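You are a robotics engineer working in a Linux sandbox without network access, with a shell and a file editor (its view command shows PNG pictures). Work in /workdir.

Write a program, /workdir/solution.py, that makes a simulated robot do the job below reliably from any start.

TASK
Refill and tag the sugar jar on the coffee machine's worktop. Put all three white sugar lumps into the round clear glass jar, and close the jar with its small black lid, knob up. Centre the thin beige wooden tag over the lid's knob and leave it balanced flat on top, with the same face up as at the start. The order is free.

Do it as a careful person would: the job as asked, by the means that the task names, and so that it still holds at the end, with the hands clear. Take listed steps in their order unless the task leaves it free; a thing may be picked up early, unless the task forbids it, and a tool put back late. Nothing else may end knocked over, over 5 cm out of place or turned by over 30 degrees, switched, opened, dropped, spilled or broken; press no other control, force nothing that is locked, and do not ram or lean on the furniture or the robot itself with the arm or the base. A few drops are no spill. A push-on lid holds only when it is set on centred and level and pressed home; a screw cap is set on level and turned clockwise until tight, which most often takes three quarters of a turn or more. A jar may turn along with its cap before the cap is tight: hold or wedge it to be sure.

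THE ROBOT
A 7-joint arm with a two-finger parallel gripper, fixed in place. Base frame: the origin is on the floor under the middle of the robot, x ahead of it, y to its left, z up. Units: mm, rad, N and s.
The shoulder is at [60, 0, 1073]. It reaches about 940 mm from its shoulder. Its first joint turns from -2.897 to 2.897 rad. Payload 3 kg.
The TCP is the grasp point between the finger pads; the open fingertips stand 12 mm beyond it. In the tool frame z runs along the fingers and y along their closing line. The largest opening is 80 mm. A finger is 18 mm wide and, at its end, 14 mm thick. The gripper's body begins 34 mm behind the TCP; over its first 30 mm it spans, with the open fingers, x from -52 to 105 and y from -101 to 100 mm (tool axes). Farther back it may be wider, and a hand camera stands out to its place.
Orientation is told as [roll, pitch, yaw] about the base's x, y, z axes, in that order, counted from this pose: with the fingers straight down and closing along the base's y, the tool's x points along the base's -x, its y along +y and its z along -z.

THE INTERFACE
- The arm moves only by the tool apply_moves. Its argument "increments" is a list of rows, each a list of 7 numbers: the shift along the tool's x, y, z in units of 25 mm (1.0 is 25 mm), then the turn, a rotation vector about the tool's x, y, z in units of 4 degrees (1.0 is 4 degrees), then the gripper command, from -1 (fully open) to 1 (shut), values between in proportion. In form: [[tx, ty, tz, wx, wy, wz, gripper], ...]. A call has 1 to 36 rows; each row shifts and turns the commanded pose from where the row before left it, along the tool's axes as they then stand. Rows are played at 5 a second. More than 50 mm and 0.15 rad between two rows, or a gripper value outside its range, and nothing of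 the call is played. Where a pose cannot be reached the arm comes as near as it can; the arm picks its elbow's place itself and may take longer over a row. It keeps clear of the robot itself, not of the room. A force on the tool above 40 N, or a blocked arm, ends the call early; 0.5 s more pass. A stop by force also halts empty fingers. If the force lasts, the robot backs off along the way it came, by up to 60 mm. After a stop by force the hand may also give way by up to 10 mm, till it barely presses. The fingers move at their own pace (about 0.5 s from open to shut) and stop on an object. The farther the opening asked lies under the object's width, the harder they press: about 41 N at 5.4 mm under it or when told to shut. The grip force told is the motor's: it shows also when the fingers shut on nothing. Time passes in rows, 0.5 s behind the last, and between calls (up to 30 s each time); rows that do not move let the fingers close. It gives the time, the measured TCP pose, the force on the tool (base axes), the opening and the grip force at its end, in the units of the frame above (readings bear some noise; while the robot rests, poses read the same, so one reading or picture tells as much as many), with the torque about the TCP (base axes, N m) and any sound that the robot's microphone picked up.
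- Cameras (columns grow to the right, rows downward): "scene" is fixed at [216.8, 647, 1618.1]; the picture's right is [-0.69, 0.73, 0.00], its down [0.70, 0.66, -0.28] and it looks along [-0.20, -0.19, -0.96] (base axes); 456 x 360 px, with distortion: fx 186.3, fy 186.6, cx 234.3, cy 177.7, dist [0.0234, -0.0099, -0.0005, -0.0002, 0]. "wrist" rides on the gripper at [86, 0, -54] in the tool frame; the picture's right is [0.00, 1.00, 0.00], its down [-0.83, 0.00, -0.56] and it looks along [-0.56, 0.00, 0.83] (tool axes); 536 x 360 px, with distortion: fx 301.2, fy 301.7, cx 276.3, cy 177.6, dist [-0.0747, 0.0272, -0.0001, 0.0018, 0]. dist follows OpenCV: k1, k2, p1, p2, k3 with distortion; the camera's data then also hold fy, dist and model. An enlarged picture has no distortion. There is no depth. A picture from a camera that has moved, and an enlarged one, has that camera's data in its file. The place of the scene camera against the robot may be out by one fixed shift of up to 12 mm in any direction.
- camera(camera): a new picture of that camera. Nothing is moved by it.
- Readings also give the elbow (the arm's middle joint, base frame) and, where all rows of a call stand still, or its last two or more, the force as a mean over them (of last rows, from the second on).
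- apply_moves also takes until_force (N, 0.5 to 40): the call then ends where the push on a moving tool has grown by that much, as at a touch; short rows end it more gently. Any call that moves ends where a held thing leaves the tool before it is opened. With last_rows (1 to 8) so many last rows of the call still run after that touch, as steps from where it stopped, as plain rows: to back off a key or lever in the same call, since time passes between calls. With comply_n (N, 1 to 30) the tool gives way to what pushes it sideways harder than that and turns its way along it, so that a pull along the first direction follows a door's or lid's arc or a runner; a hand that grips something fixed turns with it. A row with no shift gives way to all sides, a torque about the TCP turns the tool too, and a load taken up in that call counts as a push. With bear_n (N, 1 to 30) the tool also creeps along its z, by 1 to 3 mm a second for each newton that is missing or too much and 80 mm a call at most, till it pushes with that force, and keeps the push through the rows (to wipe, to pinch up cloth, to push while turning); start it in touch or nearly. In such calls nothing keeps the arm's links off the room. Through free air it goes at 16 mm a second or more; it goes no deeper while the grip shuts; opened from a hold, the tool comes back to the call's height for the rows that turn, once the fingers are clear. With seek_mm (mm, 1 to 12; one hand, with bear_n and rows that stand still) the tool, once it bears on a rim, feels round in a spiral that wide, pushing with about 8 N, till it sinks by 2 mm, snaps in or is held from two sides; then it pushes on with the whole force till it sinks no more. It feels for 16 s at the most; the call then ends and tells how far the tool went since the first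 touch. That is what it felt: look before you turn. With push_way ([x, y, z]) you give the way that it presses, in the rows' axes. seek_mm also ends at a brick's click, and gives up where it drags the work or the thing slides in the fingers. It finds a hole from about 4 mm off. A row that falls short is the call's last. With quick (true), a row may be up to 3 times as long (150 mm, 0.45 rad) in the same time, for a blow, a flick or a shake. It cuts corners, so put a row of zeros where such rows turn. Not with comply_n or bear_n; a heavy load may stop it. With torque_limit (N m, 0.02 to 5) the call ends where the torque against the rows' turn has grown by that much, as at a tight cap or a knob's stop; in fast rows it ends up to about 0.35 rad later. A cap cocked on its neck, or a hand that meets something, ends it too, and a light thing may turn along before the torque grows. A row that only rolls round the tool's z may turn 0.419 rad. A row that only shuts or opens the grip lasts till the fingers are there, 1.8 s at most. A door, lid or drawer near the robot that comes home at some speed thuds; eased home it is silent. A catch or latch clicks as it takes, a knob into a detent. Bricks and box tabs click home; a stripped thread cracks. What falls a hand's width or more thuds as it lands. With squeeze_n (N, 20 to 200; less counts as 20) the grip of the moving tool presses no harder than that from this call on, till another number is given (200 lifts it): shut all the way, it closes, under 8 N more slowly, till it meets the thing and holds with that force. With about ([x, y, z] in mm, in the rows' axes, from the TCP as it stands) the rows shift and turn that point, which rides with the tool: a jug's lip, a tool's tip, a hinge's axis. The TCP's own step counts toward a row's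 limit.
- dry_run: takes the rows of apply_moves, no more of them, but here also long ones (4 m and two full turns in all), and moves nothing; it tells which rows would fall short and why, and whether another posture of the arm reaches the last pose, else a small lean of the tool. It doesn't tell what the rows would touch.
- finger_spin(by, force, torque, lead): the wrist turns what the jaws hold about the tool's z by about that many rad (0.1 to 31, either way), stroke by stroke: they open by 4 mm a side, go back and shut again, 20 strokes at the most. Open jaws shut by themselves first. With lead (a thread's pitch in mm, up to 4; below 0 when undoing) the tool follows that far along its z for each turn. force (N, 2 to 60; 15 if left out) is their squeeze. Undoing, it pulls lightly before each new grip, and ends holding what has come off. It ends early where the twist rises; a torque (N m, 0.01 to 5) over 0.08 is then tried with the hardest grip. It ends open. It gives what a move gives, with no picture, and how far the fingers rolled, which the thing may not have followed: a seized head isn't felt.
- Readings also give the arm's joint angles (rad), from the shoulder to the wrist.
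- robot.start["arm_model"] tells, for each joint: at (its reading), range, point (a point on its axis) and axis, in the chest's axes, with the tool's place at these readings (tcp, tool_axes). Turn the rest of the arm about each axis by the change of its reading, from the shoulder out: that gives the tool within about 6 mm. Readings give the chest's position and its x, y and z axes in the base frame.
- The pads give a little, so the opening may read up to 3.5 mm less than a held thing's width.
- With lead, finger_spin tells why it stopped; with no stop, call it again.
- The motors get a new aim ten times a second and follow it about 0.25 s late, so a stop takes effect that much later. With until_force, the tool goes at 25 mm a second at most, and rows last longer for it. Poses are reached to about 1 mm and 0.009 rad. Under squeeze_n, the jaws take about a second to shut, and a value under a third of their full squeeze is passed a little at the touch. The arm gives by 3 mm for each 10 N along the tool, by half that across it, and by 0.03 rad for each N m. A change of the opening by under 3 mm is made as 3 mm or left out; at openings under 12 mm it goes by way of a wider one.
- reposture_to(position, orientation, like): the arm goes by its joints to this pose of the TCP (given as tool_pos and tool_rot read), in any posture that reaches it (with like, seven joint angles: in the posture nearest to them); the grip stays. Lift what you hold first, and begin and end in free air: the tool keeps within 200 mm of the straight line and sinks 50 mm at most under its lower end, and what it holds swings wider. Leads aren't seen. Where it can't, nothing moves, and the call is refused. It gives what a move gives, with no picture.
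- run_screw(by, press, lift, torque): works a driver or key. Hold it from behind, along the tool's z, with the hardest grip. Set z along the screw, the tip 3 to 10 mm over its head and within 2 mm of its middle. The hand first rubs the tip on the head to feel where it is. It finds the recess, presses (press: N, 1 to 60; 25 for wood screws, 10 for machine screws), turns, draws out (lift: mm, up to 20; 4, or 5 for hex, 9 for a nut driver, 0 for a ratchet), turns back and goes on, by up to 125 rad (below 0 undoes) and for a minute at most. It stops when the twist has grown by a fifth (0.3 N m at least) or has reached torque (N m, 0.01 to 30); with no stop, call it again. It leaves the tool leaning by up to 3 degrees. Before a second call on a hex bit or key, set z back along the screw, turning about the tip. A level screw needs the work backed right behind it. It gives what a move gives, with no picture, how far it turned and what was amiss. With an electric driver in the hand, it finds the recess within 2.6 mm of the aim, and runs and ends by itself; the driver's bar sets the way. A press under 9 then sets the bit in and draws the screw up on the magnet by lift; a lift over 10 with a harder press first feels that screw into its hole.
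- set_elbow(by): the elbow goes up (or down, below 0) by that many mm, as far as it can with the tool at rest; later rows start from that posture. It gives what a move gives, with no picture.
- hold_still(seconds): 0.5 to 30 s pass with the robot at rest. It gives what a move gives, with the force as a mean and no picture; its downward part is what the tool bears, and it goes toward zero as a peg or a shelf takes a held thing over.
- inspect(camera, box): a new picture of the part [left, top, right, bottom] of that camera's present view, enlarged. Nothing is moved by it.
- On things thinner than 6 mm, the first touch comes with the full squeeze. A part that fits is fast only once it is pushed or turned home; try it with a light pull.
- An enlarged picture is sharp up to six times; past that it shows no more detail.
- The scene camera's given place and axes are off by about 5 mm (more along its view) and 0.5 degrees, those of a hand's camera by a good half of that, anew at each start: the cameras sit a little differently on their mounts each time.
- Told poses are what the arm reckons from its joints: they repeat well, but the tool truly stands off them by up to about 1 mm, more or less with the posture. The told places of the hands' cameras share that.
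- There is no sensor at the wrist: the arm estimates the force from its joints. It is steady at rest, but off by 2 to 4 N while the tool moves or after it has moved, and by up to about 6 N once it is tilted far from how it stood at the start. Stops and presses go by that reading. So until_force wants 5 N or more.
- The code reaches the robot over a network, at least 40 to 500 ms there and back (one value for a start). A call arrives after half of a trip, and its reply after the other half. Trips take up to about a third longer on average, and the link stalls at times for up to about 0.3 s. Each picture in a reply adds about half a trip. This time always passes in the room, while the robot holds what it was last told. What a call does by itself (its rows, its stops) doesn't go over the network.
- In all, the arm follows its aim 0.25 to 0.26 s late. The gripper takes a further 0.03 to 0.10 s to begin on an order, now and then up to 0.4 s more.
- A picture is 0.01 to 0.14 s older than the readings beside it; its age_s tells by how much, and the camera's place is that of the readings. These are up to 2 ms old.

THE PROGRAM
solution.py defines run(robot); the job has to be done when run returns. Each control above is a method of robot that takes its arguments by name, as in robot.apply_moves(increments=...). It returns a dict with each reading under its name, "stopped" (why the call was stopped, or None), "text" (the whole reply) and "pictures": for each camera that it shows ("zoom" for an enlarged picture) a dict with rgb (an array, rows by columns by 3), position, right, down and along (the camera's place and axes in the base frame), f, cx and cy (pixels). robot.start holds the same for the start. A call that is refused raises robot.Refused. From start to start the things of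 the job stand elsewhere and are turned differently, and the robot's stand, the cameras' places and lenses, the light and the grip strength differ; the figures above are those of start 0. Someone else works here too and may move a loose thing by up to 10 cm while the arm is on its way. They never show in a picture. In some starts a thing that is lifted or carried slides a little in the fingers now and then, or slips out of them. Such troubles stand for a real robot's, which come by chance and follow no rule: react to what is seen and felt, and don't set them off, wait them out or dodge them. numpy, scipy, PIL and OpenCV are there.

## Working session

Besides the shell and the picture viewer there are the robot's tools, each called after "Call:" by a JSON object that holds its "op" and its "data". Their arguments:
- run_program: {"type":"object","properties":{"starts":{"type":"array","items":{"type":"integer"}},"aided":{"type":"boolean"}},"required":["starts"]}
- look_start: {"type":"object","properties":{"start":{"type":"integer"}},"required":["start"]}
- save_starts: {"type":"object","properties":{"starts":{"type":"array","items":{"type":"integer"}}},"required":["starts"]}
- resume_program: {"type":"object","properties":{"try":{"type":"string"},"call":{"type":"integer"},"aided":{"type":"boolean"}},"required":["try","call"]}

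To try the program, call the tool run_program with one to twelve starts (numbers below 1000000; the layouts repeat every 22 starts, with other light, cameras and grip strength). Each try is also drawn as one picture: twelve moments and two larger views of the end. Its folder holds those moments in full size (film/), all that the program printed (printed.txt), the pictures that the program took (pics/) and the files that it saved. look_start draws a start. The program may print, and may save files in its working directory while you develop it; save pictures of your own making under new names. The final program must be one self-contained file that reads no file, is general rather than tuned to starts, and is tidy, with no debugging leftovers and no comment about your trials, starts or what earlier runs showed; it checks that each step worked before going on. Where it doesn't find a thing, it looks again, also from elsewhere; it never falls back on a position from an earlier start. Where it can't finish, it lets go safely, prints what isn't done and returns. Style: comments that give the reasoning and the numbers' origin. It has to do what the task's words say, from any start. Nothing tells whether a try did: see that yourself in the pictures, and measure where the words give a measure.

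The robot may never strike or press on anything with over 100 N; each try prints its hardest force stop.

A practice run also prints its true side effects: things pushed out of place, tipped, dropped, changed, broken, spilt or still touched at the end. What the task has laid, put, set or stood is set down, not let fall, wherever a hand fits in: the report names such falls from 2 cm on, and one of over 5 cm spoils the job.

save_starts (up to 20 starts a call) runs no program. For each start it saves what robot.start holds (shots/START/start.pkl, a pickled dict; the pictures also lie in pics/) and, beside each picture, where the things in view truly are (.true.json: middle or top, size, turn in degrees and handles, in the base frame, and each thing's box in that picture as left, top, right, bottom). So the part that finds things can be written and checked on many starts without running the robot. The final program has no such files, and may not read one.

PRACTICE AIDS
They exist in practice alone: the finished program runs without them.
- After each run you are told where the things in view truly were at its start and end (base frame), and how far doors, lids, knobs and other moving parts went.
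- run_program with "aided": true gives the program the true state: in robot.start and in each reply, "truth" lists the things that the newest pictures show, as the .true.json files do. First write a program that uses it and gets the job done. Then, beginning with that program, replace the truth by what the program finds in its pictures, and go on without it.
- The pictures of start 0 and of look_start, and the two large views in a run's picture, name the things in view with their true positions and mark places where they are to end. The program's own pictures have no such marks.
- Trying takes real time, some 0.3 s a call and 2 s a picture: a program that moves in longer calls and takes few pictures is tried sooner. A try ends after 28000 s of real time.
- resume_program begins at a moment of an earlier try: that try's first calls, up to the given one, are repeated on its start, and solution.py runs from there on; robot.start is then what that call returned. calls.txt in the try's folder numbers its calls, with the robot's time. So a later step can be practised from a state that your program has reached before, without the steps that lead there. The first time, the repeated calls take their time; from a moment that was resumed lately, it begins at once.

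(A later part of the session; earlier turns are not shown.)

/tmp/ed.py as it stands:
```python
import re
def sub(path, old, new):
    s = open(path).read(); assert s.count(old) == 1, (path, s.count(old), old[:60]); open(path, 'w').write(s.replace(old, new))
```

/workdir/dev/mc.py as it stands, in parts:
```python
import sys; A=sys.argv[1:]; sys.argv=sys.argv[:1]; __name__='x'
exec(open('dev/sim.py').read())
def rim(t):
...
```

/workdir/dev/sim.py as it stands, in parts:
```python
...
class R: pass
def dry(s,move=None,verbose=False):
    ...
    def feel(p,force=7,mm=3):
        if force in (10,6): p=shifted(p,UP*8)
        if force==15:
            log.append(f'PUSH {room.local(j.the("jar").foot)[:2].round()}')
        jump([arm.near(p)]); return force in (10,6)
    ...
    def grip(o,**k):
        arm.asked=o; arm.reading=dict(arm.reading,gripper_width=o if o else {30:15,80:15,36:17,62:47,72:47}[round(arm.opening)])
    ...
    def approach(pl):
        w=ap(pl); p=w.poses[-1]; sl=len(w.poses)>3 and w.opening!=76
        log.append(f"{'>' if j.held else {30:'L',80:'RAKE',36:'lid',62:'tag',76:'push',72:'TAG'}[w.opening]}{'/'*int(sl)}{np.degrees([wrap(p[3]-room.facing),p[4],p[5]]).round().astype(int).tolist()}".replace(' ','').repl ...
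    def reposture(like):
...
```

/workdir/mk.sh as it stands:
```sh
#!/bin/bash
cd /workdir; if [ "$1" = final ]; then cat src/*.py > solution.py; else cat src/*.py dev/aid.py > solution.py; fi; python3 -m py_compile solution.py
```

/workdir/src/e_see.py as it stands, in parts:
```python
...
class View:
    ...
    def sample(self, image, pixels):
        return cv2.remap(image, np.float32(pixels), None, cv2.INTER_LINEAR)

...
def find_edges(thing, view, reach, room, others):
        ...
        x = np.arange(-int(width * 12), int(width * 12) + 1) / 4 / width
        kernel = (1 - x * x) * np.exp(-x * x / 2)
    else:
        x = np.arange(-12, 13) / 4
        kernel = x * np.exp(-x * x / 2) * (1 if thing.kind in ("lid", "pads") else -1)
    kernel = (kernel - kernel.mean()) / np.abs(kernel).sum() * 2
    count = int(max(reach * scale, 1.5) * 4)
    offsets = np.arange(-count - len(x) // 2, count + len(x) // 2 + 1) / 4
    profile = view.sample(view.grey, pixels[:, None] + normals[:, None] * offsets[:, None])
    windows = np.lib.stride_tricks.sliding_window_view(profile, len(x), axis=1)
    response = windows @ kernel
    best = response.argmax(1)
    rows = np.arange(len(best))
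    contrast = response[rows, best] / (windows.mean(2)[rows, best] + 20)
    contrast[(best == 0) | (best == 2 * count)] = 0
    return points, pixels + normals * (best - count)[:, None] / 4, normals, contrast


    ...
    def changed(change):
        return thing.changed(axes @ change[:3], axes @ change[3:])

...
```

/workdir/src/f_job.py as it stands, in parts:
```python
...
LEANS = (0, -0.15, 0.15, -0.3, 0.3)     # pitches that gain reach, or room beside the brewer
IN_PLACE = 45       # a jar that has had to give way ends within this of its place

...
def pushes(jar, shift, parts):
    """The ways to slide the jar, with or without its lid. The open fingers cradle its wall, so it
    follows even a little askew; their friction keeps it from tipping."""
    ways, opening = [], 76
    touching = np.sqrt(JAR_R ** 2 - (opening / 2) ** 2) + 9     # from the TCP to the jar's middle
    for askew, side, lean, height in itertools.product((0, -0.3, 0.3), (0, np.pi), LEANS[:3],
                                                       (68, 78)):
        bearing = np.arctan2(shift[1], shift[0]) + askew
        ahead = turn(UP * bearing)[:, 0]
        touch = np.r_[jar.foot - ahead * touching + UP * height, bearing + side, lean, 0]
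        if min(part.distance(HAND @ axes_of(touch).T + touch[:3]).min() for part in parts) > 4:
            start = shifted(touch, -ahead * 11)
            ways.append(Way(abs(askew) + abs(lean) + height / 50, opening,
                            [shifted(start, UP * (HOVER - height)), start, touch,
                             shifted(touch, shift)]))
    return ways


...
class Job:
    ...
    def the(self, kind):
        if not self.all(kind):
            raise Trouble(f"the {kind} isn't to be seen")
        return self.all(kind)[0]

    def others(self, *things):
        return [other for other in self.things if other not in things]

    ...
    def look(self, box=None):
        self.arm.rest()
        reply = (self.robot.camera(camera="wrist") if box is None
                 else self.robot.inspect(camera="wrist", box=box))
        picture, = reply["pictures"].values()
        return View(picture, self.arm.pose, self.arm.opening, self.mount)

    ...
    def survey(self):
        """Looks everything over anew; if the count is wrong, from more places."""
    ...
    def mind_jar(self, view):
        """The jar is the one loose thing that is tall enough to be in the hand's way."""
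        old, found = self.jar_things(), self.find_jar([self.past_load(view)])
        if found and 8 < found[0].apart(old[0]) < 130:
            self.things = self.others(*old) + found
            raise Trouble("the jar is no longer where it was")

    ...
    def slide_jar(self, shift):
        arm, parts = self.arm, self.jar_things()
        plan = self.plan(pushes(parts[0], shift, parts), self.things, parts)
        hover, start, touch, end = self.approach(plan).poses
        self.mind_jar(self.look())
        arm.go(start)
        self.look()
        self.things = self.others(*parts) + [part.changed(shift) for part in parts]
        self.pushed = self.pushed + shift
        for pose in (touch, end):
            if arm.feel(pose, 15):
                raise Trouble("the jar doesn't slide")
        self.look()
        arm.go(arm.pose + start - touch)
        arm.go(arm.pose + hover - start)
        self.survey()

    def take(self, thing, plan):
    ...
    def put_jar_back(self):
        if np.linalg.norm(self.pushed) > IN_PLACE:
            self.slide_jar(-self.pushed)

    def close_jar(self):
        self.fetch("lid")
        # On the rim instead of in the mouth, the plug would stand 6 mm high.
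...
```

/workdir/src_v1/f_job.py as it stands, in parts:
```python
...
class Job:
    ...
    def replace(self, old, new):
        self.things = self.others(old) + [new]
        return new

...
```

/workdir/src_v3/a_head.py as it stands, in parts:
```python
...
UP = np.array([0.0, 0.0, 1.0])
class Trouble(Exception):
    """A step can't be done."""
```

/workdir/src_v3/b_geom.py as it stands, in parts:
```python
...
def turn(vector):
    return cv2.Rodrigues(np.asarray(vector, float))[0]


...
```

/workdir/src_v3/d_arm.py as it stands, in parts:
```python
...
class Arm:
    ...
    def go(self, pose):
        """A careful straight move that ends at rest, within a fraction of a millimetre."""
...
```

```bash
cd /workdir && python3 - <<'E'
exec(open('/tmp/ed.py').read())
f='src/e_see.py'
sub(f,'''    profile = view.sample(view.grey, pixels[:, None] + normals[:, None] * offsets[:, None])
''','''    lines = pixels[:, None] + normals[:, None] * offsets[:, None]
    profile = view.sample(view.grey, lines)
    if thing.kind == "tag":
        # Its yellow tells it from glass and glare; the root makes light of a side in the shade.
        profile = 14 * np.sqrt((view.sample(view.rgb, lines) @ [1, 0.4, -1.2]).clip(0) + 5) - 30
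''')
f='src/f_job.py'
sub(f,'ways, opening = [], 76','ways, opening = [], 70')
sub(f,'''        self.mind_jar(self.look())
        arm.go(start)
        self.look()
        self.things = self.others(*parts) + [part.changed(shift) for part in parts]
        self.pushed = self.pushed + shift
        for pose in (touch, end):
            if arm.feel(pose, 15):
                raise Trouble("the jar doesn't slide")
        self.look()
        arm.go(arm.pose + start - touch)
        arm.go(arm.pose + hover - start)
        self.survey()
''','''        self.mind_jar(self.look())
        arm.go(start)
        for pose in (touch, end):
            arm.feel(pose, 15)
        arm.grip(80)        # else the jar may stay wedged and come back with the fingers
        self.things = self.others(*parts) + [part.changed(shift) for part in parts]
        for change in (start - touch, hover - start):
            arm.go(arm.pose + change)
        self.survey()
        self.pushed = self.pushed + self.the("jar").foot - parts[0].foot
''')
sub(f,'''        if np.linalg.norm(self.pushed) > IN_PLACE:
            self.slide_jar(-self.pushed)
''','''        if np.linalg.norm(self.pushed) > IN_PLACE:
            self.slide_jar(-self.pushed)
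        if np.linalg.norm(self.pushed) > IN_PLACE:
            raise Trouble("the jar didn't go back to its place")
''')
sub(f,'IN_PLACE = 45 ','IN_PLACE = 46 ')
s=open('dev/sim.py').read().replace("76:'push'","70:'push'").replace("w.opening!=76","w.opening!=70"); open('dev/sim.py','w').write(s)
E
python3 dev/sim.py 6 28
```

```text
6 5 L[-36,0] >[-68,0] L[5,0] >[-68,0] FAIL the hand finds no room at the lump 24s
28 5 RE L[-36,0] >[-68,0] L[5,0] >[-68,0] FAIL the hand finds no room at the lump 38s
```

```bash
cd /workdir && sed -i 's/ways, opening = \[\], 70/ways, opening = [], 75/' src/f_job.py && sed -i "s/70:'push'/75:'push'/; s/w.opening!=70/w.opening!=75/" dev/sim.py && python3 dev/sim.py 6 28;  sed -i 's/(0, np.pi), LEANS\[:3\],/(0, np.pi), (0, -0.15, 0.15, -0.22, 0.22),/' src/f_job.py; python3 dev/sim.py 6 28
```

```text
6 5 L[-36,0] >[-68,0] L[5,0] >[-68,0] push[-88,-9] PUSH [-173.  100.] PUSH [-173.  100.] L/[90,17] >[0,0] lid/[150,0] >[0,0] tag/[-66,-9] >[0,-9] end h 365 15s
28 5 RE L[-36,0] >[-68,0] L[5,0] >[-68,0] push[-73,-9] PUSH [-173.  100.] PUSH [-173.  100.] L/[90,17] >[0,0] push[-73,0] PUSH [-235.   81.] PUSH [-235.   81.] lid[0,-9] >[-45,-9] tag/[-66,-9] >[-45,-9] end h 365 24s
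6 5 L[-36,0] >[-68,0] L[5,0] >[-68,0] push[-88,-9] PUSH [-173.  100.] PUSH [-173.  100.] L/[90,17] >[0,0] lid/[150,0] >[0,0] tag/[-66,-9] >[0,-9] end h 365 14s
28 5 RE L[-36,0] >[-68,0] L[5,0] >[-68,0] push[-73,-9] PUSH [-173.  100.] PUSH [-173.  100.] L/[90,17] >[0,0] push[-73,0] PUSH [-235.   81.] PUSH [-235.   81.] lid[0,-9] >[-45,-9] tag/[-66,-9] >[-45,-9] end h 365 20s
```

```bash
cd /workdir && python3 - <<'E'
exec(open('/tmp/ed.py').read())
f='src/f_job.py'
sub(f,'''(0, np.pi), (0, -0.15, 0.15, -0.22, 0.22),
                                                       (68, 78)):''','''(0, np.pi), LEANS, (68, 78)):''')
E
cat > dev/t35.py <<'E'
import sys; A=sys.argv[1:]; sys.argv=sys.argv[:1]; __name__='x'
exec(open('dev/sim.py').read())
for k in range(int(A[0]),int(A[1])):
    rng=np.random.default_rng(k)
    def mv(room,T):
        for t in T: t.foot[:2]+=rng.uniform(-2.5,2.5,2); t.axes=turn(UP*rng.uniform(-.05,.05))@t.axes
    dry(6+22*(k%2),mv,verbose=True)
E
python3 dev/t35.py 0 6 > /tmp/a.txt & python3 dev/t35.py 6 12 > /tmp/b.txt; wait; cut -c30-250 /tmp/a.txt /tmp/b.txt
```

```text
>[-45,0] push[-87,-9] PUSH [-176.  100.] PUSH [-176.  100.] L/[90,17] >[0,0] lid[0,-9] >[0,-9] tag/[-66,-9] >[0,-9] end h 365 16s
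,0] >[-68,0] push[-103,-17] PUSH [-170.  101.] PUSH [-170.  101.] L/[90,23] >[0,0] push[-103,0] PUSH [-234.  116.] PUSH [-234.  116.] lid/[0,0] >[-68,0] tag/[-67,-9] >[-45,-9] end h 365 15s
>[-45,0] push[-89,-9] PUSH [-175.   99.] PUSH [-175.   99.] L/[89,17] >[0,0] lid[0,-9] >[0,-9] tag/[-65,-9] >[0,-9] end h 365 13s
,0] >[-68,0] push[-103,-17] PUSH [-171.   99.] PUSH [-171.   99.] L/[91,17] >[0,0] push[-103,0] PUSH [-234.  114.] PUSH [-234.  114.] lid/[150,0] >[-68,0] tag/[-65,-9] >[-45,-9] end h 365 19s
>[-45,0] push[-87,-9] PUSH [-175.   99.] PUSH [-175.   99.] L/[81,17,6] >[0,0] lid[0,-9] >[0,-9] tag/[-64,-9] >[0,-9] end h 365 12s
,0] >[-68,0] push[-73,-9] PUSH [-172.   98.] PUSH [-172.   98.] L/[87,17] >[0,0] push[-73,0] PUSH [-234.   79.] PUSH [-234.   79.] lid[0,-9] >[-45,-9] tag/[-66,-9] >[-45,-9] end h 365 20s
>[-45,0] push[-89,-9] PUSH [-175.  102.] PUSH [-175.  102.] L/[91,17,6] >[0,0] lid[0,-9] >[0,-9] tag/[-68,-9] >[0,-9] end h 365 12s
,0] >[-68,0] push[-72,-9] PUSH [-173.   99.] PUSH [-173.   99.] L/[92,17] >[0,0] push[-72,0] PUSH [-235.   79.] PUSH [-235.   79.] lid/[0,0] >[-68,0] tag/[-64,-9] >[-45,-9] end h 365 23s
>[-68,0] push[-90,-9] PUSH [-173.  103.] PUSH [-173.  103.] L/[88,17] >[0,0] lid/[0,0] >[0,0] tag/[-65,-9] >[0,-9] end h 365 10s
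,0] >[-68,0] push[-72,-9] PUSH [-173.  102.] PUSH [-173.  102.] L/[87,23] >[0,0] push[-72,0] PUSH [-234.   82.] PUSH [-234.   82.] lid/[0,0] >[-68,0] tag/[-65,-9] >[-45,-9] end h 365 20s
>[-45,0] push[-86,-9] PUSH [-174.   99.] PUSH [-174.   99.] L/[90,17] >[0,0] lid[0,-9] >[0,-9] tag/[-65,-9] >[0,-9] end h 365 12s
,0] >[-45,0] push[-101,-9] PUSH [-173.   97.] PUSH [-173.   97.] L/[93,17] >[0,0] push[62,0] PUSH [-231.  128.] PUSH [-231.  128.] lid/[150,0] >[-45,0] tag/[-66,-9] >[-45,-9] end h 365 19s
```

```bash
cd /workdir && ./mk.sh && cp -r src src_v4 && (nohup python3 dev/mc.py all 44 moved:lump moved:jar near:lump near:lid near:tag moved:tag > /tmp/mc_all.txt 2>&1 &)
```

```text
(no output)
```

Call:
{"op": "run_program", "data": {"starts": [46,49,51,52,55,56,57,58,59,62,63,65], "aided": true}}

```text
start 46: the program ran to its end; ended at 366 s after 211 calls; force stops 0; side effects: none; picture: runs/015_start46/film.png
truly, at the start (base frame, mm): sugar lump middle [597.0, 5.0, 921.0], turned -9.0 degrees; sugar lump jar middle [575.0, 201.0, 962.0], turned 4.0 degrees; sugar lump middle [548.0, -21.0, 921.0], turned 45.0 degrees; sugar lump middle [763.0, -150.0, 921.0], turned 70.0 degrees; sugar jar lid middle [650.0, -260.0, 941.0], turned -90.0 degrees; wooden jar tag middle [500.0, -149.0, 917.0], turned -82.0 degrees; brew button middle [661.0, 20.0, 1114.0], slid to -0.0 (shut 0.0, open 3.0); brewer pod lid middle [722.0, 0.0, 1190.0], turned to -0.0 degrees (shut 0.0, open 85.0)
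truly, at the end (base frame, mm): sugar lump middle [575.0, 201.0, 927.0], turned -1.0 degrees; sugar lump jar middle [576.0, 202.0, 962.0], turned 5.0 degrees; sugar lump middle [561.0, 205.0, 929.0], turned -91.0 degrees; sugar lump middle [596.0, 185.0, 927.0], turned -128.0 degrees; sugar jar lid middle [576.0, 202.0, 1022.0], turned -88.0 degrees; wooden jar tag middle [576.0, 202.0, 1042.0], turned 0.0 degrees; brew button middle [661.0, 20.0, 1114.0], slid to -0.0 (shut 0.0, open 3.0); brewer pod lid middle [722.0, 0.0, 1190.0], turned to -0.0 degrees (shut 0.0, open 85.0); brewer cup size dial middle [750.0, -78.0, 1119.0], turned to 0.0 degrees (shut 0.0, open 90.0); pod coffee brewer middle [810.0, 0.0, 1043.0], turned -90.0 degrees
truly, parts that move: brew button slides from 0 (shut) to 3 (open) mm: -0 at the start, -0 to -0 on the way, -0 at the end; brewer pod lid turns from 0 (shut) to 85 (open) degrees: -0 at the start, -0 to -0 on the way, -0 at the end; brewer cup size dial turns from 0 (shut) to 90 (open) degrees: 0 at the start, 0 to 0 on the way, 0 at the end; coffee corner cupboard right door turns from 0 (shut) to 100 (open) degrees: 0 at the start, 0 to 0 on the way, 0 at the end
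Setback: the tag is no longer where it was.

start 49: the program ran to its end; ended at 459 s after 258 calls; force stops 0; side effects: none; picture: runs/015_start49/film.png
truly, at the start (base frame, mm): sugar lump middle [480.0, 377.0, 921.0], turned 99.0 degrees; sugar lump jar middle [270.0, 618.0, 962.0], turned -43.0 degrees; sugar lump middle [538.0, 368.0, 921.0], turned -172.0 degrees; sugar lump middle [423.0, 626.0, 921.0], turned 18.0 degrees; sugar jar lid middle [679.0, 382.0, 941.0], turned -45.0 degrees; wooden jar tag middle [573.0, 446.0, 917.0], turned -46.0 degrees; brew button middle [489.0, 588.0, 1114.0], slid to -0.0 (shut 0.0, open 3.0); cork coaster middle [679.0, 382.0, 919.0], turned -45.0 degrees
truly, at the end (base frame, mm): sugar lump middle [245.0, 621.0, 929.0], turned -12.0 degrees; sugar lump jar middle [271.0, 619.0, 962.0], turned -43.0 degrees; sugar lump middle [270.0, 612.0, 929.0], turned -12.0 degrees; sugar lump middle [280.0, 625.0, 927.0], turned -122.0 degrees; sugar jar lid middle [271.0, 620.0, 1022.0], turned -48.0 degrees; wooden jar tag middle [270.0, 619.0, 1042.0], turned 45.0 degrees; brew button middle [489.0, 588.0, 1114.0], slid to -0.0 (shut 0.0, open 3.0); brewer pod lid middle [546.0, 616.0, 1190.0], turned to -0.0 degrees (shut 0.0, open 85.0); brewer cup size dial middle [621.0, 581.0, 1119.0], turned to 0.0 degrees (shut 0.0, open 90.0); pod coffee brewer middle [608.0, 679.0, 1043.0], turned -45.0 degrees
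truly, parts that move: brew button slides from 0 (shut) to 3 (open) mm: -0 at the start, -0 to -0 on the way, -0 at the end; brewer pod lid turns from 0 (shut) to 85 (open) degrees: -0 at the start, -0 to -0 on the way, -0 at the end; brewer cup size dial turns from 0 (shut) to 90 (open) degrees: 0 at the start, 0 to 0 on the way, 0 at the end; coffee corner cupboard right door turns from 0 (shut) to 100 (open) degrees: 0 at the start, 0 to 0 on the way, 0 at the end
Setback: the tag is no longer where it was.

start 51: the program ran to its end; ended at 330 s after 189 calls; force stops 0; side effects: none; picture: runs/015_start51/film.png
truly, at the start (base frame, mm): sugar lump middle [342.0, 617.0, 921.0], turned -73.0 degrees; sugar lump jar middle [263.0, 675.0, 962.0], turned 24.0 degrees; sugar lump middle [531.0, 510.0, 921.0], turned 86.0 degrees; sugar lump middle [434.0, 532.0, 921.0], turned 94.0 degrees; sugar jar lid middle [643.0, 417.0, 941.0], turned -45.0 degrees; wooden jar tag middle [497.0, 332.0, 917.0], turned -64.0 degrees; brewer pod lid middle [510.0, 652.0, 1190.0], turned to -0.0 degrees (shut 0.0, open 85.0)
truly, at the end (base frame, mm): sugar lump middle [246.0, 658.0, 927.0], turned -142.0 degrees; sugar lump jar middle [264.0, 675.0, 962.0], turned 27.0 degrees; sugar lump middle [268.0, 653.0, 929.0], turned -90.0 degrees; sugar lump middle [264.0, 676.0, 927.0], turned 136.0 degrees; sugar jar lid middle [263.0, 676.0, 1022.0], turned -44.0 degrees; wooden jar tag middle [263.0, 676.0, 1042.0], turned -136.0 degrees; brew button middle [453.0, 623.0, 1114.0], slid to -0.0 (shut 0.0, open 3.0); brewer pod lid middle [510.0, 652.0, 1190.0], turned to -0.0 degrees (shut 0.0, open 85.0); brewer cup size dial middle [585.0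, 617.0, 1119.0], turned to 0.0 degrees (shut 0.0, open 90.0); pod coffee brewer middle [573.0, 714.0, 1043.0], turned -45.0 degrees
truly, parts that move: brewer pod lid turns from 0 (shut) to 85 (open) degrees: -0 at the start, -0 to -0 on the way, -0 at the end; brewer cup size dial turns from 0 (shut) to 90 (open) degrees: 0 at the start, 0 to 0 on the way, 0 at the end; brew button slides from 0 (shut) to 3 (open) mm: -0 at the start, -0 to -0 on the way, -0 at the end; coffee corner cupboard left door turns from 0 (shut) to 100 (open) degrees: 0 at the start, 0 to 0 on the way, 0 at the end; range front left knob turns from 0 (shut) to 270 (open) degrees: 0 at the start, 0 to 0 on the way, 0 at the end; range back left knob turns from 0 (shut) to 270 (open) degrees: 0 at the start, 0 to 0 on the way, 0 at the end; coffee corner cupboard right door turns from 0 (shut) to 100 (open) degrees: 0 at the start, 0 to 0 on the way, 0 at the end

start 52: the program ran to its end; ended at 354 s after 192 calls; force stops 0; side effects: none; picture: runs/015_start52/film.png
truly, at the start (base frame, mm): sugar lump middle [148.0, 519.0, 921.0], turned 179.0 degrees; sugar lump jar middle [231.0, 663.0, 962.0], turned 30.0 degrees; sugar lump middle [113.0, 501.0, 921.0], turned 37.0 degrees; sugar lump middle [524.0, 471.0, 921.0], turned 112.0 degrees; sugar jar lid middle [502.0, 347.0, 941.0], turned -45.0 degrees; wooden jar tag middle [351.0, 381.0, 917.0], turned -150.0 degrees; brew button middle [312.0, 553.0, 1114.0], slid to -0.0 (shut 0.0, open 3.0); brewer pod lid middle [369.0, 581.0, 1190.0], turned to -0.0 degrees (shut 0.0, open 85.0); brewer cup size dial middle [444.0, 546.0, 1119.0], turned to 0.0 degrees (shut 0.0, open 90.0); pod coffee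 brewer middle [431.0, 644.0, 1043.0], turned -45.0 degrees
truly, at the end (base frame, mm): sugar lump middle [232.0, 660.0, 927.0], turned -163.0 degrees; sugar lump jar middle [230.0, 664.0, 962.0], turned 30.0 degrees; sugar lump middle [255.0, 664.0, 929.0], turned 41.0 degrees; sugar lump middle [226.0, 643.0, 929.0], turned -160.0 degrees; sugar jar lid middle [230.0, 664.0, 1022.0], turned -117.0 degrees; wooden jar tag middle [229.0, 664.0, 1042.0], turned 158.0 degrees; brew button middle [312.0, 553.0, 1114.0], slid to -0.0 (shut 0.0, open 3.0); brewer pod lid middle [369.0, 581.0, 1190.0], turned to -0.0 degrees (shut 0.0, open 85.0); brewer cup size dial middle [444.0, 546.0, 1119.0], turned to 0.0 degrees (shut 0.0, open 90.0); pod coffee brewer middle [431.0, 644.0, 1043.0], turned -45.0 degrees
truly, parts that move: brew button slides from 0 (shut) to 3 (open) mm: -0 at the start, -0 to -0 on the way, -0 at the end; brewer pod lid turns from 0 (shut) to 85 (open) degrees: -0 at the start, -0 to -0 on the way, -0 at the end; brewer cup size dial turns from 0 (shut) to 90 (open) degrees: 0 at the start, 0 to 0 on the way, 0 at the end; coffee corner cupboard left door turns from 0 (shut) to 100 (open) degrees: 0 at the start, 0 to 0 on the way, 0 at the end; range front left knob turns from 0 (shut) to 270 (open) degrees: 0 at the start, 0 to 0 on the way, 0 at the end; range back left knob turns from 0 (shut) to 270 (open) degrees: 0 at the start, 0 to 0 on the way, 0 at the end; coffee corner cupboard right door turns from 0 (shut) to 100 (open) degrees: 0 at the start, 0 to 0 on the way, 0 at the end

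start 55: the program ran to its end; ended at 592 s after 325 calls; force stops 0; side effects: wooden jar tag tipped; wooden jar tag on the floor; wooden jar tag was dropped, not set down; picture: runs/015_start55/film.png
truly, at the start (base frame, mm): sugar lump middle [156.0, 595.0, 921.0], turned 103.0 degrees; sugar lump jar middle [360.0, 448.0, 962.0], turned 97.0 degrees; sugar lump middle [419.0, 670.0, 921.0], turned -135.0 degrees; sugar lump middle [230.0, 526.0, 921.0], turned 33.0 degrees; sugar jar lid middle [643.0, 347.0, 941.0], turned -45.0 degrees; wooden jar tag middle [513.0, 295.0, 917.0], turned -92.0 degrees
truly, at the end (base frame, mm): sugar lump middle [353.0, 446.0, 927.0], turned -137.0 degrees; sugar lump jar middle [359.0, 448.0, 962.0], turned 96.0 degrees; sugar lump middle [380.0, 444.0, 929.0], turned -110.0 degrees; sugar lump middle [361.0, 469.0, 927.0], turned 147.0 degrees; sugar jar lid middle [359.0, 448.0, 1022.0], turned -49.0 degrees; wooden jar tag middle [542.0, 136.0, 40.0], turned -10.0 degrees; brewer pod lid middle [510.0, 581.0, 1190.0], turned to -0.0 degrees (shut 0.0, open 85.0); cork coaster middle [643.0, 347.0, 919.0], turned -45.0 degrees; pod coffee brewer middle [573.0, 644.0, 1043.0], turned -45.0 degrees; water pitcher middle [856.0, 541.0, 1100.0], turned -25.0 degrees; brewer water tank middle [642.0, 713.0, 1033.0], turned -45.0 degrees
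truly, parts that move: brew button slides from 0 (shut) to 3 (open) mm: -0 at the start, -0 to -0 on the way, -0 at the end; brewer pod lid turns from 0 (shut) to 85 (open) degrees: -0 at the start, -0 to -0 on the way, -0 at the end; brewer cup size dial turns from 0 (shut) to 90 (open) degrees: 0 at the start, 0 to 0 on the way, 0 at the end; coffee corner cupboard left door turns from 0 (shut) to 100 (open) degrees: 0 at the start, 0 to 0 on the way, 0 at the end; range back left knob turns from 0 (shut) to 270 (open) degrees: 0 at the start, 0 to 0 on the way, 0 at the end
Setback: the arm stopped in row 5: the held thing left the tool; the commanded pose is now
Setback: the arm stopped in row 10: the held thing left the tool; the commanded pose is no
Setback: the tag isn't to be seen.
Setback: the tag isn't to be seen.
Setback: the tag isn't to be seen.
Setback: the tag isn't to be seen.
Setback: the tag isn't to be seen.
Not done: the tag isn't on the knob.

start 56: the program ran to its end; ended at 416 s after 205 calls; force stops 0; side effects: none; picture: runs/015_start56/film.png
truly, at the start (base frame, mm): sugar lump middle [351.0, 623.0, 921.0], turned -31.0 degrees; sugar lump jar middle [212.0, 578.0, 962.0], turned -58.0 degrees; sugar lump middle [426.0, 335.0, 921.0], turned -37.0 degrees; sugar lump middle [409.0, 647.0, 921.0], turned -13.0 degrees; sugar jar lid middle [643.0, 346.0, 941.0], turned -45.0 degrees; wooden jar tag middle [546.0, 417.0, 917.0], turned -174.0 degrees; brew button middle [453.0, 552.0, 1114.0], slid to -0.0 (shut 0.0, open 3.0); brewer pod lid middle [510.0, 581.0, 1190.0], turned to -0.0 degrees (shut 0.0, open 85.0); pod coffee brewer middle [573.0, 643.0, 1043.0], turned -45.0 degrees
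truly, at the end (base frame, mm): sugar lump middle [222.0, 582.0, 927.0], turned 28.0 degrees; sugar lump jar middle [212.0, 578.0, 962.0], turned -59.0 degrees; sugar lump middle [202.0, 596.0, 927.0], turned 62.0 degrees; sugar lump middle [203.0, 575.0, 929.0], turned -31.0 degrees; sugar jar lid middle [212.0, 578.0, 1022.0], turned -45.0 degrees; wooden jar tag middle [212.0, 578.0, 1042.0], turned -135.0 degrees; brew button middle [453.0, 552.0, 1114.0], slid to -0.0 (shut 0.0, open 3.0); brewer pod lid middle [510.0, 581.0, 1190.0], turned to -0.0 degrees (shut 0.0, open 85.0); brewer cup size dial middle [585.0, 546.0, 1119.0], turned to 0.0 degrees (shut 0.0, open 90.0); pod coffee brewer middle [573.0, 643.0, 1043.0], turned -45.0 degrees
truly, parts that move: brew button slides from 0 (shut) to 3 (open) mm: -0 at the start, -0 to -0 on the way, -0 at the end; brewer pod lid turns from 0 (shut) to 85 (open) degrees: -0 at the start, -0 to -0 on the way, -0 at the end; brewer cup size dial turns from 0 (shut) to 90 (open) degrees: 0 at the start, 0 to 0 on the way, 0 at the end; coffee corner cupboard right door turns from 0 (shut) to 100 (open) degrees: 0 at the start, 0 to 0 on the way, 0 at the end

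start 57: the program ran to its end; ended at 344 s after 202 calls; force stops 0; side effects: none; picture: runs/015_start57/film.png
truly, at the start (base frame, mm): sugar lump jar middle [260.0, 618.0, 962.0], turned 110.0 degrees; sugar lump middle [608.0, 512.0, 921.0], turned -148.0 degrees; sugar jar lid middle [608.0, 382.0, 941.0], turned -45.0 degrees; wooden jar tag middle [427.0, 345.0, 917.0], turned 117.0 degrees
truly, at the end (base frame, mm): sugar lump middle [266.0, 614.0, 927.0], turned 29.0 degrees; sugar lump jar middle [260.0, 618.0, 962.0], turned 111.0 degrees; sugar lump middle [279.0, 600.0, 929.0], turned -61.0 degrees; sugar lump middle [251.0, 592.0, 929.0], turned 119.0 degrees; sugar jar lid middle [261.0, 619.0, 1022.0], turned -46.0 degrees; wooden jar tag middle [260.0, 619.0, 1042.0], turned 45.0 degrees; brew button middle [418.0, 588.0, 1114.0], slid to -0.0 (shut 0.0, open 3.0); brewer pod lid middle [475.0, 616.0, 1190.0], turned to -0.0 degrees (shut 0.0, open 85.0); brewer cup size dial middle [550.0, 581.0, 1119.0], turned to 0.0 degrees (shut 0.0, open 90.0); pod coffee brewer middle [537.0, 679.0, 1043.0], turned -45.0 degrees
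truly, parts that move: brewer pod lid turns from 0 (shut) to 85 (open) degrees: -0 at the start, -0 to -0 on the way, -0 at the end; brewer cup size dial turns from 0 (shut) to 90 (open) degrees: 0 at the start, 0 to 0 on the way, 0 at the end; brew button slides from 0 (shut) to 3 (open) mm: -0 at the start, -0 to -0 on the way, -0 at the end; range front left knob turns from 0 (shut) to 270 (open) degrees: 0 at the start, 0 to 0 on the way, 0 at the end; range back left knob turns from 0 (shut) to 270 (open) degrees: 0 at the start, 0 to 0 on the way, 0 at the end; coffee corner cupboard right door turns from 0 (shut) to 100 (open) degrees: 0 at the start, 0 to 0 on the way, 0 at the end

start 58: the program ran to its end; ended at 651 s after 360 calls; force stops 0; side effects: none; picture: runs/015_start58/film.png
truly, at the start (base frame, mm): sugar lump middle [183.0, 541.0, 921.0], turned 99.0 degrees; sugar lump jar middle [131.0, 616.0, 962.0], turned 21.0 degrees; sugar lump middle [247.0, 430.0, 921.0], turned 173.0 degrees; sugar lump middle [489.0, 258.0, 921.0], turned 141.0 degrees; sugar jar lid middle [573.0, 347.0, 941.0], turned -45.0 degrees; wooden jar tag middle [421.0, 374.0, 917.0], turned 164.0 degrees; brew button middle [383.0, 553.0, 1114.0], slid to -0.0 (shut 0.0, open 3.0); brewer pod lid middle [439.0, 581.0, 1190.0], turned to -0.0 degrees (shut 0.0, open 85.0)
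truly, at the end (base frame, mm): sugar lump middle [144.0, 622.0, 927.0], turned 70.0 degrees; sugar lump jar middle [153.0, 633.0, 962.0], turned 16.0 degrees; sugar lump middle [178.0, 628.0, 927.0], turned 82.0 degrees; sugar lump middle [154.0, 646.0, 927.0], turned 165.0 degrees; sugar jar lid middle [151.0, 633.0, 1022.0], turned -49.0 degrees; wooden jar tag middle [151.0, 634.0, 1042.0], turned -135.0 degrees; brew button middle [383.0, 553.0, 1114.0], slid to -0.0 (shut 0.0, open 3.0); brewer pod lid middle [439.0, 581.0, 1190.0], turned to -0.0 degrees (shut 0.0, open 85.0); brewer cup size dial middle [514.0, 546.0, 1119.0], turned to 0.0 degrees (shut 0.0, open 90.0); pod coffee brewer middle [502.0, 644.0, 1043.0], turned -45.0 degrees
truly, parts that move: brew button slides from 0 (shut) to 3 (open) mm: -0 at the start, -0 to -0 on the way, -0 at the end; brewer pod lid turns from 0 (shut) to 85 (open) degrees: -0 at the start, -0 to -0 on the way, -0 at the end; brewer cup size dial turns from 0 (shut) to 90 (open) degrees: 0 at the start, 0 to 0 on the way, 0 at the end; coffee corner cupboard left door turns from 0 (shut) to 100 (open) degrees: 0 at the start, 0 to 0 on the way, 0 at the end; coffee corner cupboard right door turns from 0 (shut) to 100 (open) degrees: 0 at the start, 0 to 0 on the way, 0 at the end
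Setback: the arm stopped in row 5: the held thing left the tool; the commanded pose is now
Setback: the arm stopped in row 16: the held thing left the tool; the commanded pose is no
Setback: the hand finds no room at the tag.

start 59: the program ran to its end; ended at 327 s after 187 calls; force stops 0; side effects: none; picture: runs/015_start59/film.png
truly, at the start (base frame, mm): sugar lump middle [427.0, 597.0, 921.0], turned 139.0 degrees; sugar lump jar middle [374.0, 695.0, 962.0], turned 105.0 degrees; sugar lump middle [586.0, 421.0, 921.0], turned -175.0 degrees; sugar lump middle [591.0, 298.0, 921.0], turned -73.0 degrees; sugar jar lid middle [679.0, 382.0, 941.0], turned -45.0 degrees; wooden jar tag middle [502.0, 378.0, 917.0], turned -139.0 degrees; brew button middle [489.0, 588.0, 1114.0], slid to -0.0 (shut 0.0, open 3.0); brewer pod lid middle [546.0, 616.0, 1190.0], turned to -0.0 degrees (shut 0.0, open 85.0)
truly, at the end (base frame, mm): sugar lump middle [374.0, 720.0, 927.0], turned 2.0 degrees; sugar lump jar middle [375.0, 694.0, 962.0], turned 104.0 degrees; sugar lump middle [375.0, 700.0, 927.0], turned 174.0 degrees; sugar lump middle [355.0, 680.0, 929.0], turned -64.0 degrees; sugar jar lid middle [375.0, 695.0, 1022.0], turned -90.0 degrees; wooden jar tag middle [375.0, 695.0, 1042.0], turned 180.0 degrees; brew button middle [489.0, 588.0, 1114.0], slid to -0.0 (shut 0.0, open 3.0); brewer pod lid middle [546.0, 616.0, 1190.0], turned to -0.0 degrees (shut 0.0, open 85.0); brewer cup size dial middle [621.0, 581.0, 1119.0], turned to 0.0 degrees (shut 0.0, open 90.0); pod coffee brewer middle [608.0, 679.0, 1043.0], turned -45.0 degrees
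truly, parts that move: brew button slides from 0 (shut) to 3 (open) mm: -0 at the start, -0 to -0 on the way, -0 at the end; brewer pod lid turns from 0 (shut) to 85 (open) degrees: -0 at the start, -0 to -0 on the way, -0 at the end; brewer cup size dial turns from 0 (shut) to 90 (open) degrees: 0 at the start, 0 to 0 on the way, 0 at the end; coffee corner cupboard right door turns from 0 (shut) to 100 (open) degrees: 0 at the start, 0 to 0 on the way, 0 at the end; range front left knob turns from 0 (shut) to 270 (open) degrees: 0 at the start, 0 to 0 on the way, 0 at the end; range back left knob turns from 0 (shut) to 270 (open) degrees: 0 at the start, 0 to 0 on the way, 0 at the end

start 62: the program ran to its end; ended at 305 s after 182 calls; force stops 0; side effects: none; picture: runs/015_start62/film.png
truly, at the start (base frame, mm): sugar lump middle [441.0, 327.0, 921.0], turned 104.0 degrees; sugar lump jar middle [267.0, 611.0, 962.0], turned 98.0 degrees; sugar lump middle [313.0, 469.0, 921.0], turned 36.0 degrees; sugar lump middle [409.0, 344.0, 921.0], turned 119.0 degrees; sugar jar lid middle [643.0, 346.0, 941.0], turned -45.0 degrees; wooden jar tag middle [417.0, 430.0, 917.0], turned -48.0 degrees; brew button middle [453.0, 552.0, 1114.0], slid to -0.0 (shut 0.0, open 3.0); brewer pod lid middle [510.0, 581.0, 1190.0], turned to -0.0 degrees (shut 0.0, open 85.0); brewer cup size dial middle [585.0, 546.0, 1119.0], turned to 0.0 degrees (shut 0.0, open 90.0); pod coffee brewer middle [573.0, 643.0, 1043.0], turned -45.0 degrees; cork coaster middle [643.0, 346.0, 919.0], turned -45.0 degrees
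truly, at the end (base frame, mm): sugar lump middle [263.0, 632.0, 929.0], turned 124.0 degrees; sugar lump jar middle [267.0, 612.0, 962.0], turned 96.0 degrees; sugar lump middle [263.0, 612.0, 927.0], turned 12.0 degrees; sugar lump middle [266.0, 595.0, 929.0], turned -129.0 degrees; sugar jar lid middle [267.0, 611.0, 1022.0], turned -45.0 degrees; wooden jar tag middle [267.0, 611.0, 1042.0], turned 45.0 degrees; brew button middle [453.0, 552.0, 1114.0], slid to -0.0 (shut 0.0, open 3.0); brewer pod lid middle [510.0, 581.0, 1190.0], turned to -0.0 degrees (shut 0.0, open 85.0); brewer cup size dial middle [585.0, 546.0, 1119.0], turned to 0.0 degrees (shut 0.0, open 90.0); pod coffee brewer middle [573.0, 643.0, 1043.0], turned -45.0 degrees
truly, parts that move: brew button slides from 0 (shut) to 3 (open) mm: -0 at the start, -0 to -0 on the way, -0 at the end; brewer pod lid turns from 0 (shut) to 85 (open) degrees: -0 at the start, -0 to -0 on the way, -0 at the end; brewer cup size dial turns from 0 (shut) to 90 (open) degrees: 0 at the start, 0 to 0 on the way, 0 at the end; coffee corner cupboard left door turns from 0 (shut) to 100 (open) degrees: 0 at the start, 0 to 0 on the way, 0 at the end; coffee corner cupboard right door turns from 0 (shut) to 100 (open) degrees: 0 at the start, 0 to 0 on the way, 0 at the end; range front left knob turns from 0 (shut) to 270 (open) degrees: 0 at the start, 0 to 0 on the way, 0 at the end; range back left knob turns from 0 (shut) to 270 (open) degrees: 0 at the start, 0 to 0 on the way, 0 at the end

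start 63: the program ran to its end; ended at 332 s after 206 calls; force stops 0; side effects: none; picture: runs/015_start63/film.png
truly, at the start (base frame, mm): sugar lump middle [389.0, 421.0, 921.0], turned -136.0 degrees; sugar lump jar middle [322.0, 708.0, 962.0], turned -93.0 degrees; sugar lump middle [396.0, 496.0, 921.0], turned -33.0 degrees; sugar lump middle [298.0, 482.0, 921.0], turned -50.0 degrees; sugar jar lid middle [643.0, 346.0, 941.0], turned -45.0 degrees; wooden jar tag middle [485.0, 389.0, 917.0], turned -7.0 degrees
truly, at the end (base frame, mm): sugar lump middle [295.0, 704.0, 929.0], turned -30.0 degrees; sugar lump jar middle [322.0, 708.0, 962.0], turned -92.0 degrees; sugar lump middle [328.0, 701.0, 927.0], turned -100.0 degrees; sugar lump middle [331.0, 722.0, 927.0], turned -66.0 degrees; sugar jar lid middle [322.0, 708.0, 1022.0], turned -45.0 degrees; wooden jar tag middle [321.0, 708.0, 1042.0], turned 45.0 degrees; brew button middle [453.0, 552.0, 1114.0], slid to -0.0 (shut 0.0, open 3.0); brewer pod lid middle [510.0, 581.0, 1190.0], turned to -0.0 degrees (shut 0.0, open 85.0); brewer cup size dial middle [585.0, 546.0, 1119.0], turned to 0.0 degrees (shut 0.0, open 90.0); pod coffee brewer middle [573.0, 643.0, 1043.0], turned -45.0 degrees
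truly, parts that move: brew button slides from 0 (shut) to 3 (open) mm: -0 at the start, -0 to -0 on the way, -0 at the end; brewer pod lid turns from 0 (shut) to 85 (open) degrees: -0 at the start, -0 to -0 on the way, -0 at the end; brewer cup size dial turns from 0 (shut) to 90 (open) degrees: 0 at the start, 0 to 0 on the way, 0 at the end; coffee corner cupboard left door turns from 0 (shut) to 100 (open) degrees: 0 at the start, 0 to 0 on the way, 0 at the end

start 65: the program ran to its end; ended at 487 s after 224 calls; force stops 0; side effects: none; picture: runs/015_start65/film.png
truly, at the start (base frame, mm): sugar lump middle [412.0, 286.0, 921.0], turned -131.0 degrees; sugar lump jar middle [301.0, 628.0, 962.0], turned -3.0 degrees; sugar lump middle [134.0, 552.0, 921.0], turned -169.0 degrees; sugar lump middle [563.0, 474.0, 921.0], turned -171.0 degrees; sugar jar lid middle [608.0, 311.0, 941.0], turned -45.0 degrees; wooden jar tag middle [513.0, 379.0, 917.0], turned -154.0 degrees; brewer pod lid middle [475.0, 546.0, 1190.0], turned to -0.0 degrees (shut 0.0, open 85.0); brew button middle [418.0, 517.0, 1114.0], slid to -0.0 (shut 0.0, open 3.0); brewer cup size dial middle [550.0, 511.0, 1119.0], turned to 0.0 degrees (shut 0.0, open 90.0); cork coaster middle [608.0, 311.0, 919.0], turned -45.0 degrees
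truly, at the end (base frame, mm): sugar lump middle [298.0, 625.0, 927.0], turned 85.0 degrees; sugar lump jar middle [301.0, 628.0, 962.0], turned -3.0 degrees; sugar lump middle [281.0, 644.0, 927.0], turned -161.0 degrees; sugar lump middle [308.0, 647.0, 929.0], turned 168.0 degrees; sugar jar lid middle [302.0, 629.0, 1022.0], turned -68.0 degrees; wooden jar tag middle [303.0, 628.0, 1042.0], turned 180.0 degrees; brew button middle [418.0, 517.0, 1114.0], slid to -0.0 (shut 0.0, open 3.0); brewer pod lid middle [475.0, 546.0, 1190.0], turned to -0.0 degrees (shut 0.0, open 85.0); brewer cup size dial middle [550.0, 511.0, 1119.0], turned to 0.0 degrees (shut 0.0, open 90.0); pod coffee brewer middle [537.0, 608.0, 1043.0], turned -45.0 degrees
truly, parts that move: brewer pod lid turns from 0 (shut) to 85 (open) degrees: -0 at the start, -0 to -0 on the way, -0 at the end; brew button slides from 0 (shut) to 3 (open) mm: -0 at the start, -0 to -0 on the way, -0 at the end; brewer cup size dial turns from 0 (shut) to 90 (open) degrees: 0 at the start, 0 to 0 on the way, 0 at the end; range front left knob turns from 0 (shut) to 270 (open) degrees: 0 at the start, 0 to 0 on the way, 0 at the end; coffee corner cupboard right door turns from 0 (shut) to 100 (open) degrees: 0 at the start, 0 to 0 on the way, 0 at the end; range back left knob turns from 0 (shut) to 270 (open) degrees: 0 at the start, 0 to 0 on the way, 0 at the end
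Setback: the arm stopped in row 19: the held thing left the tool; the commanded pose is no
```

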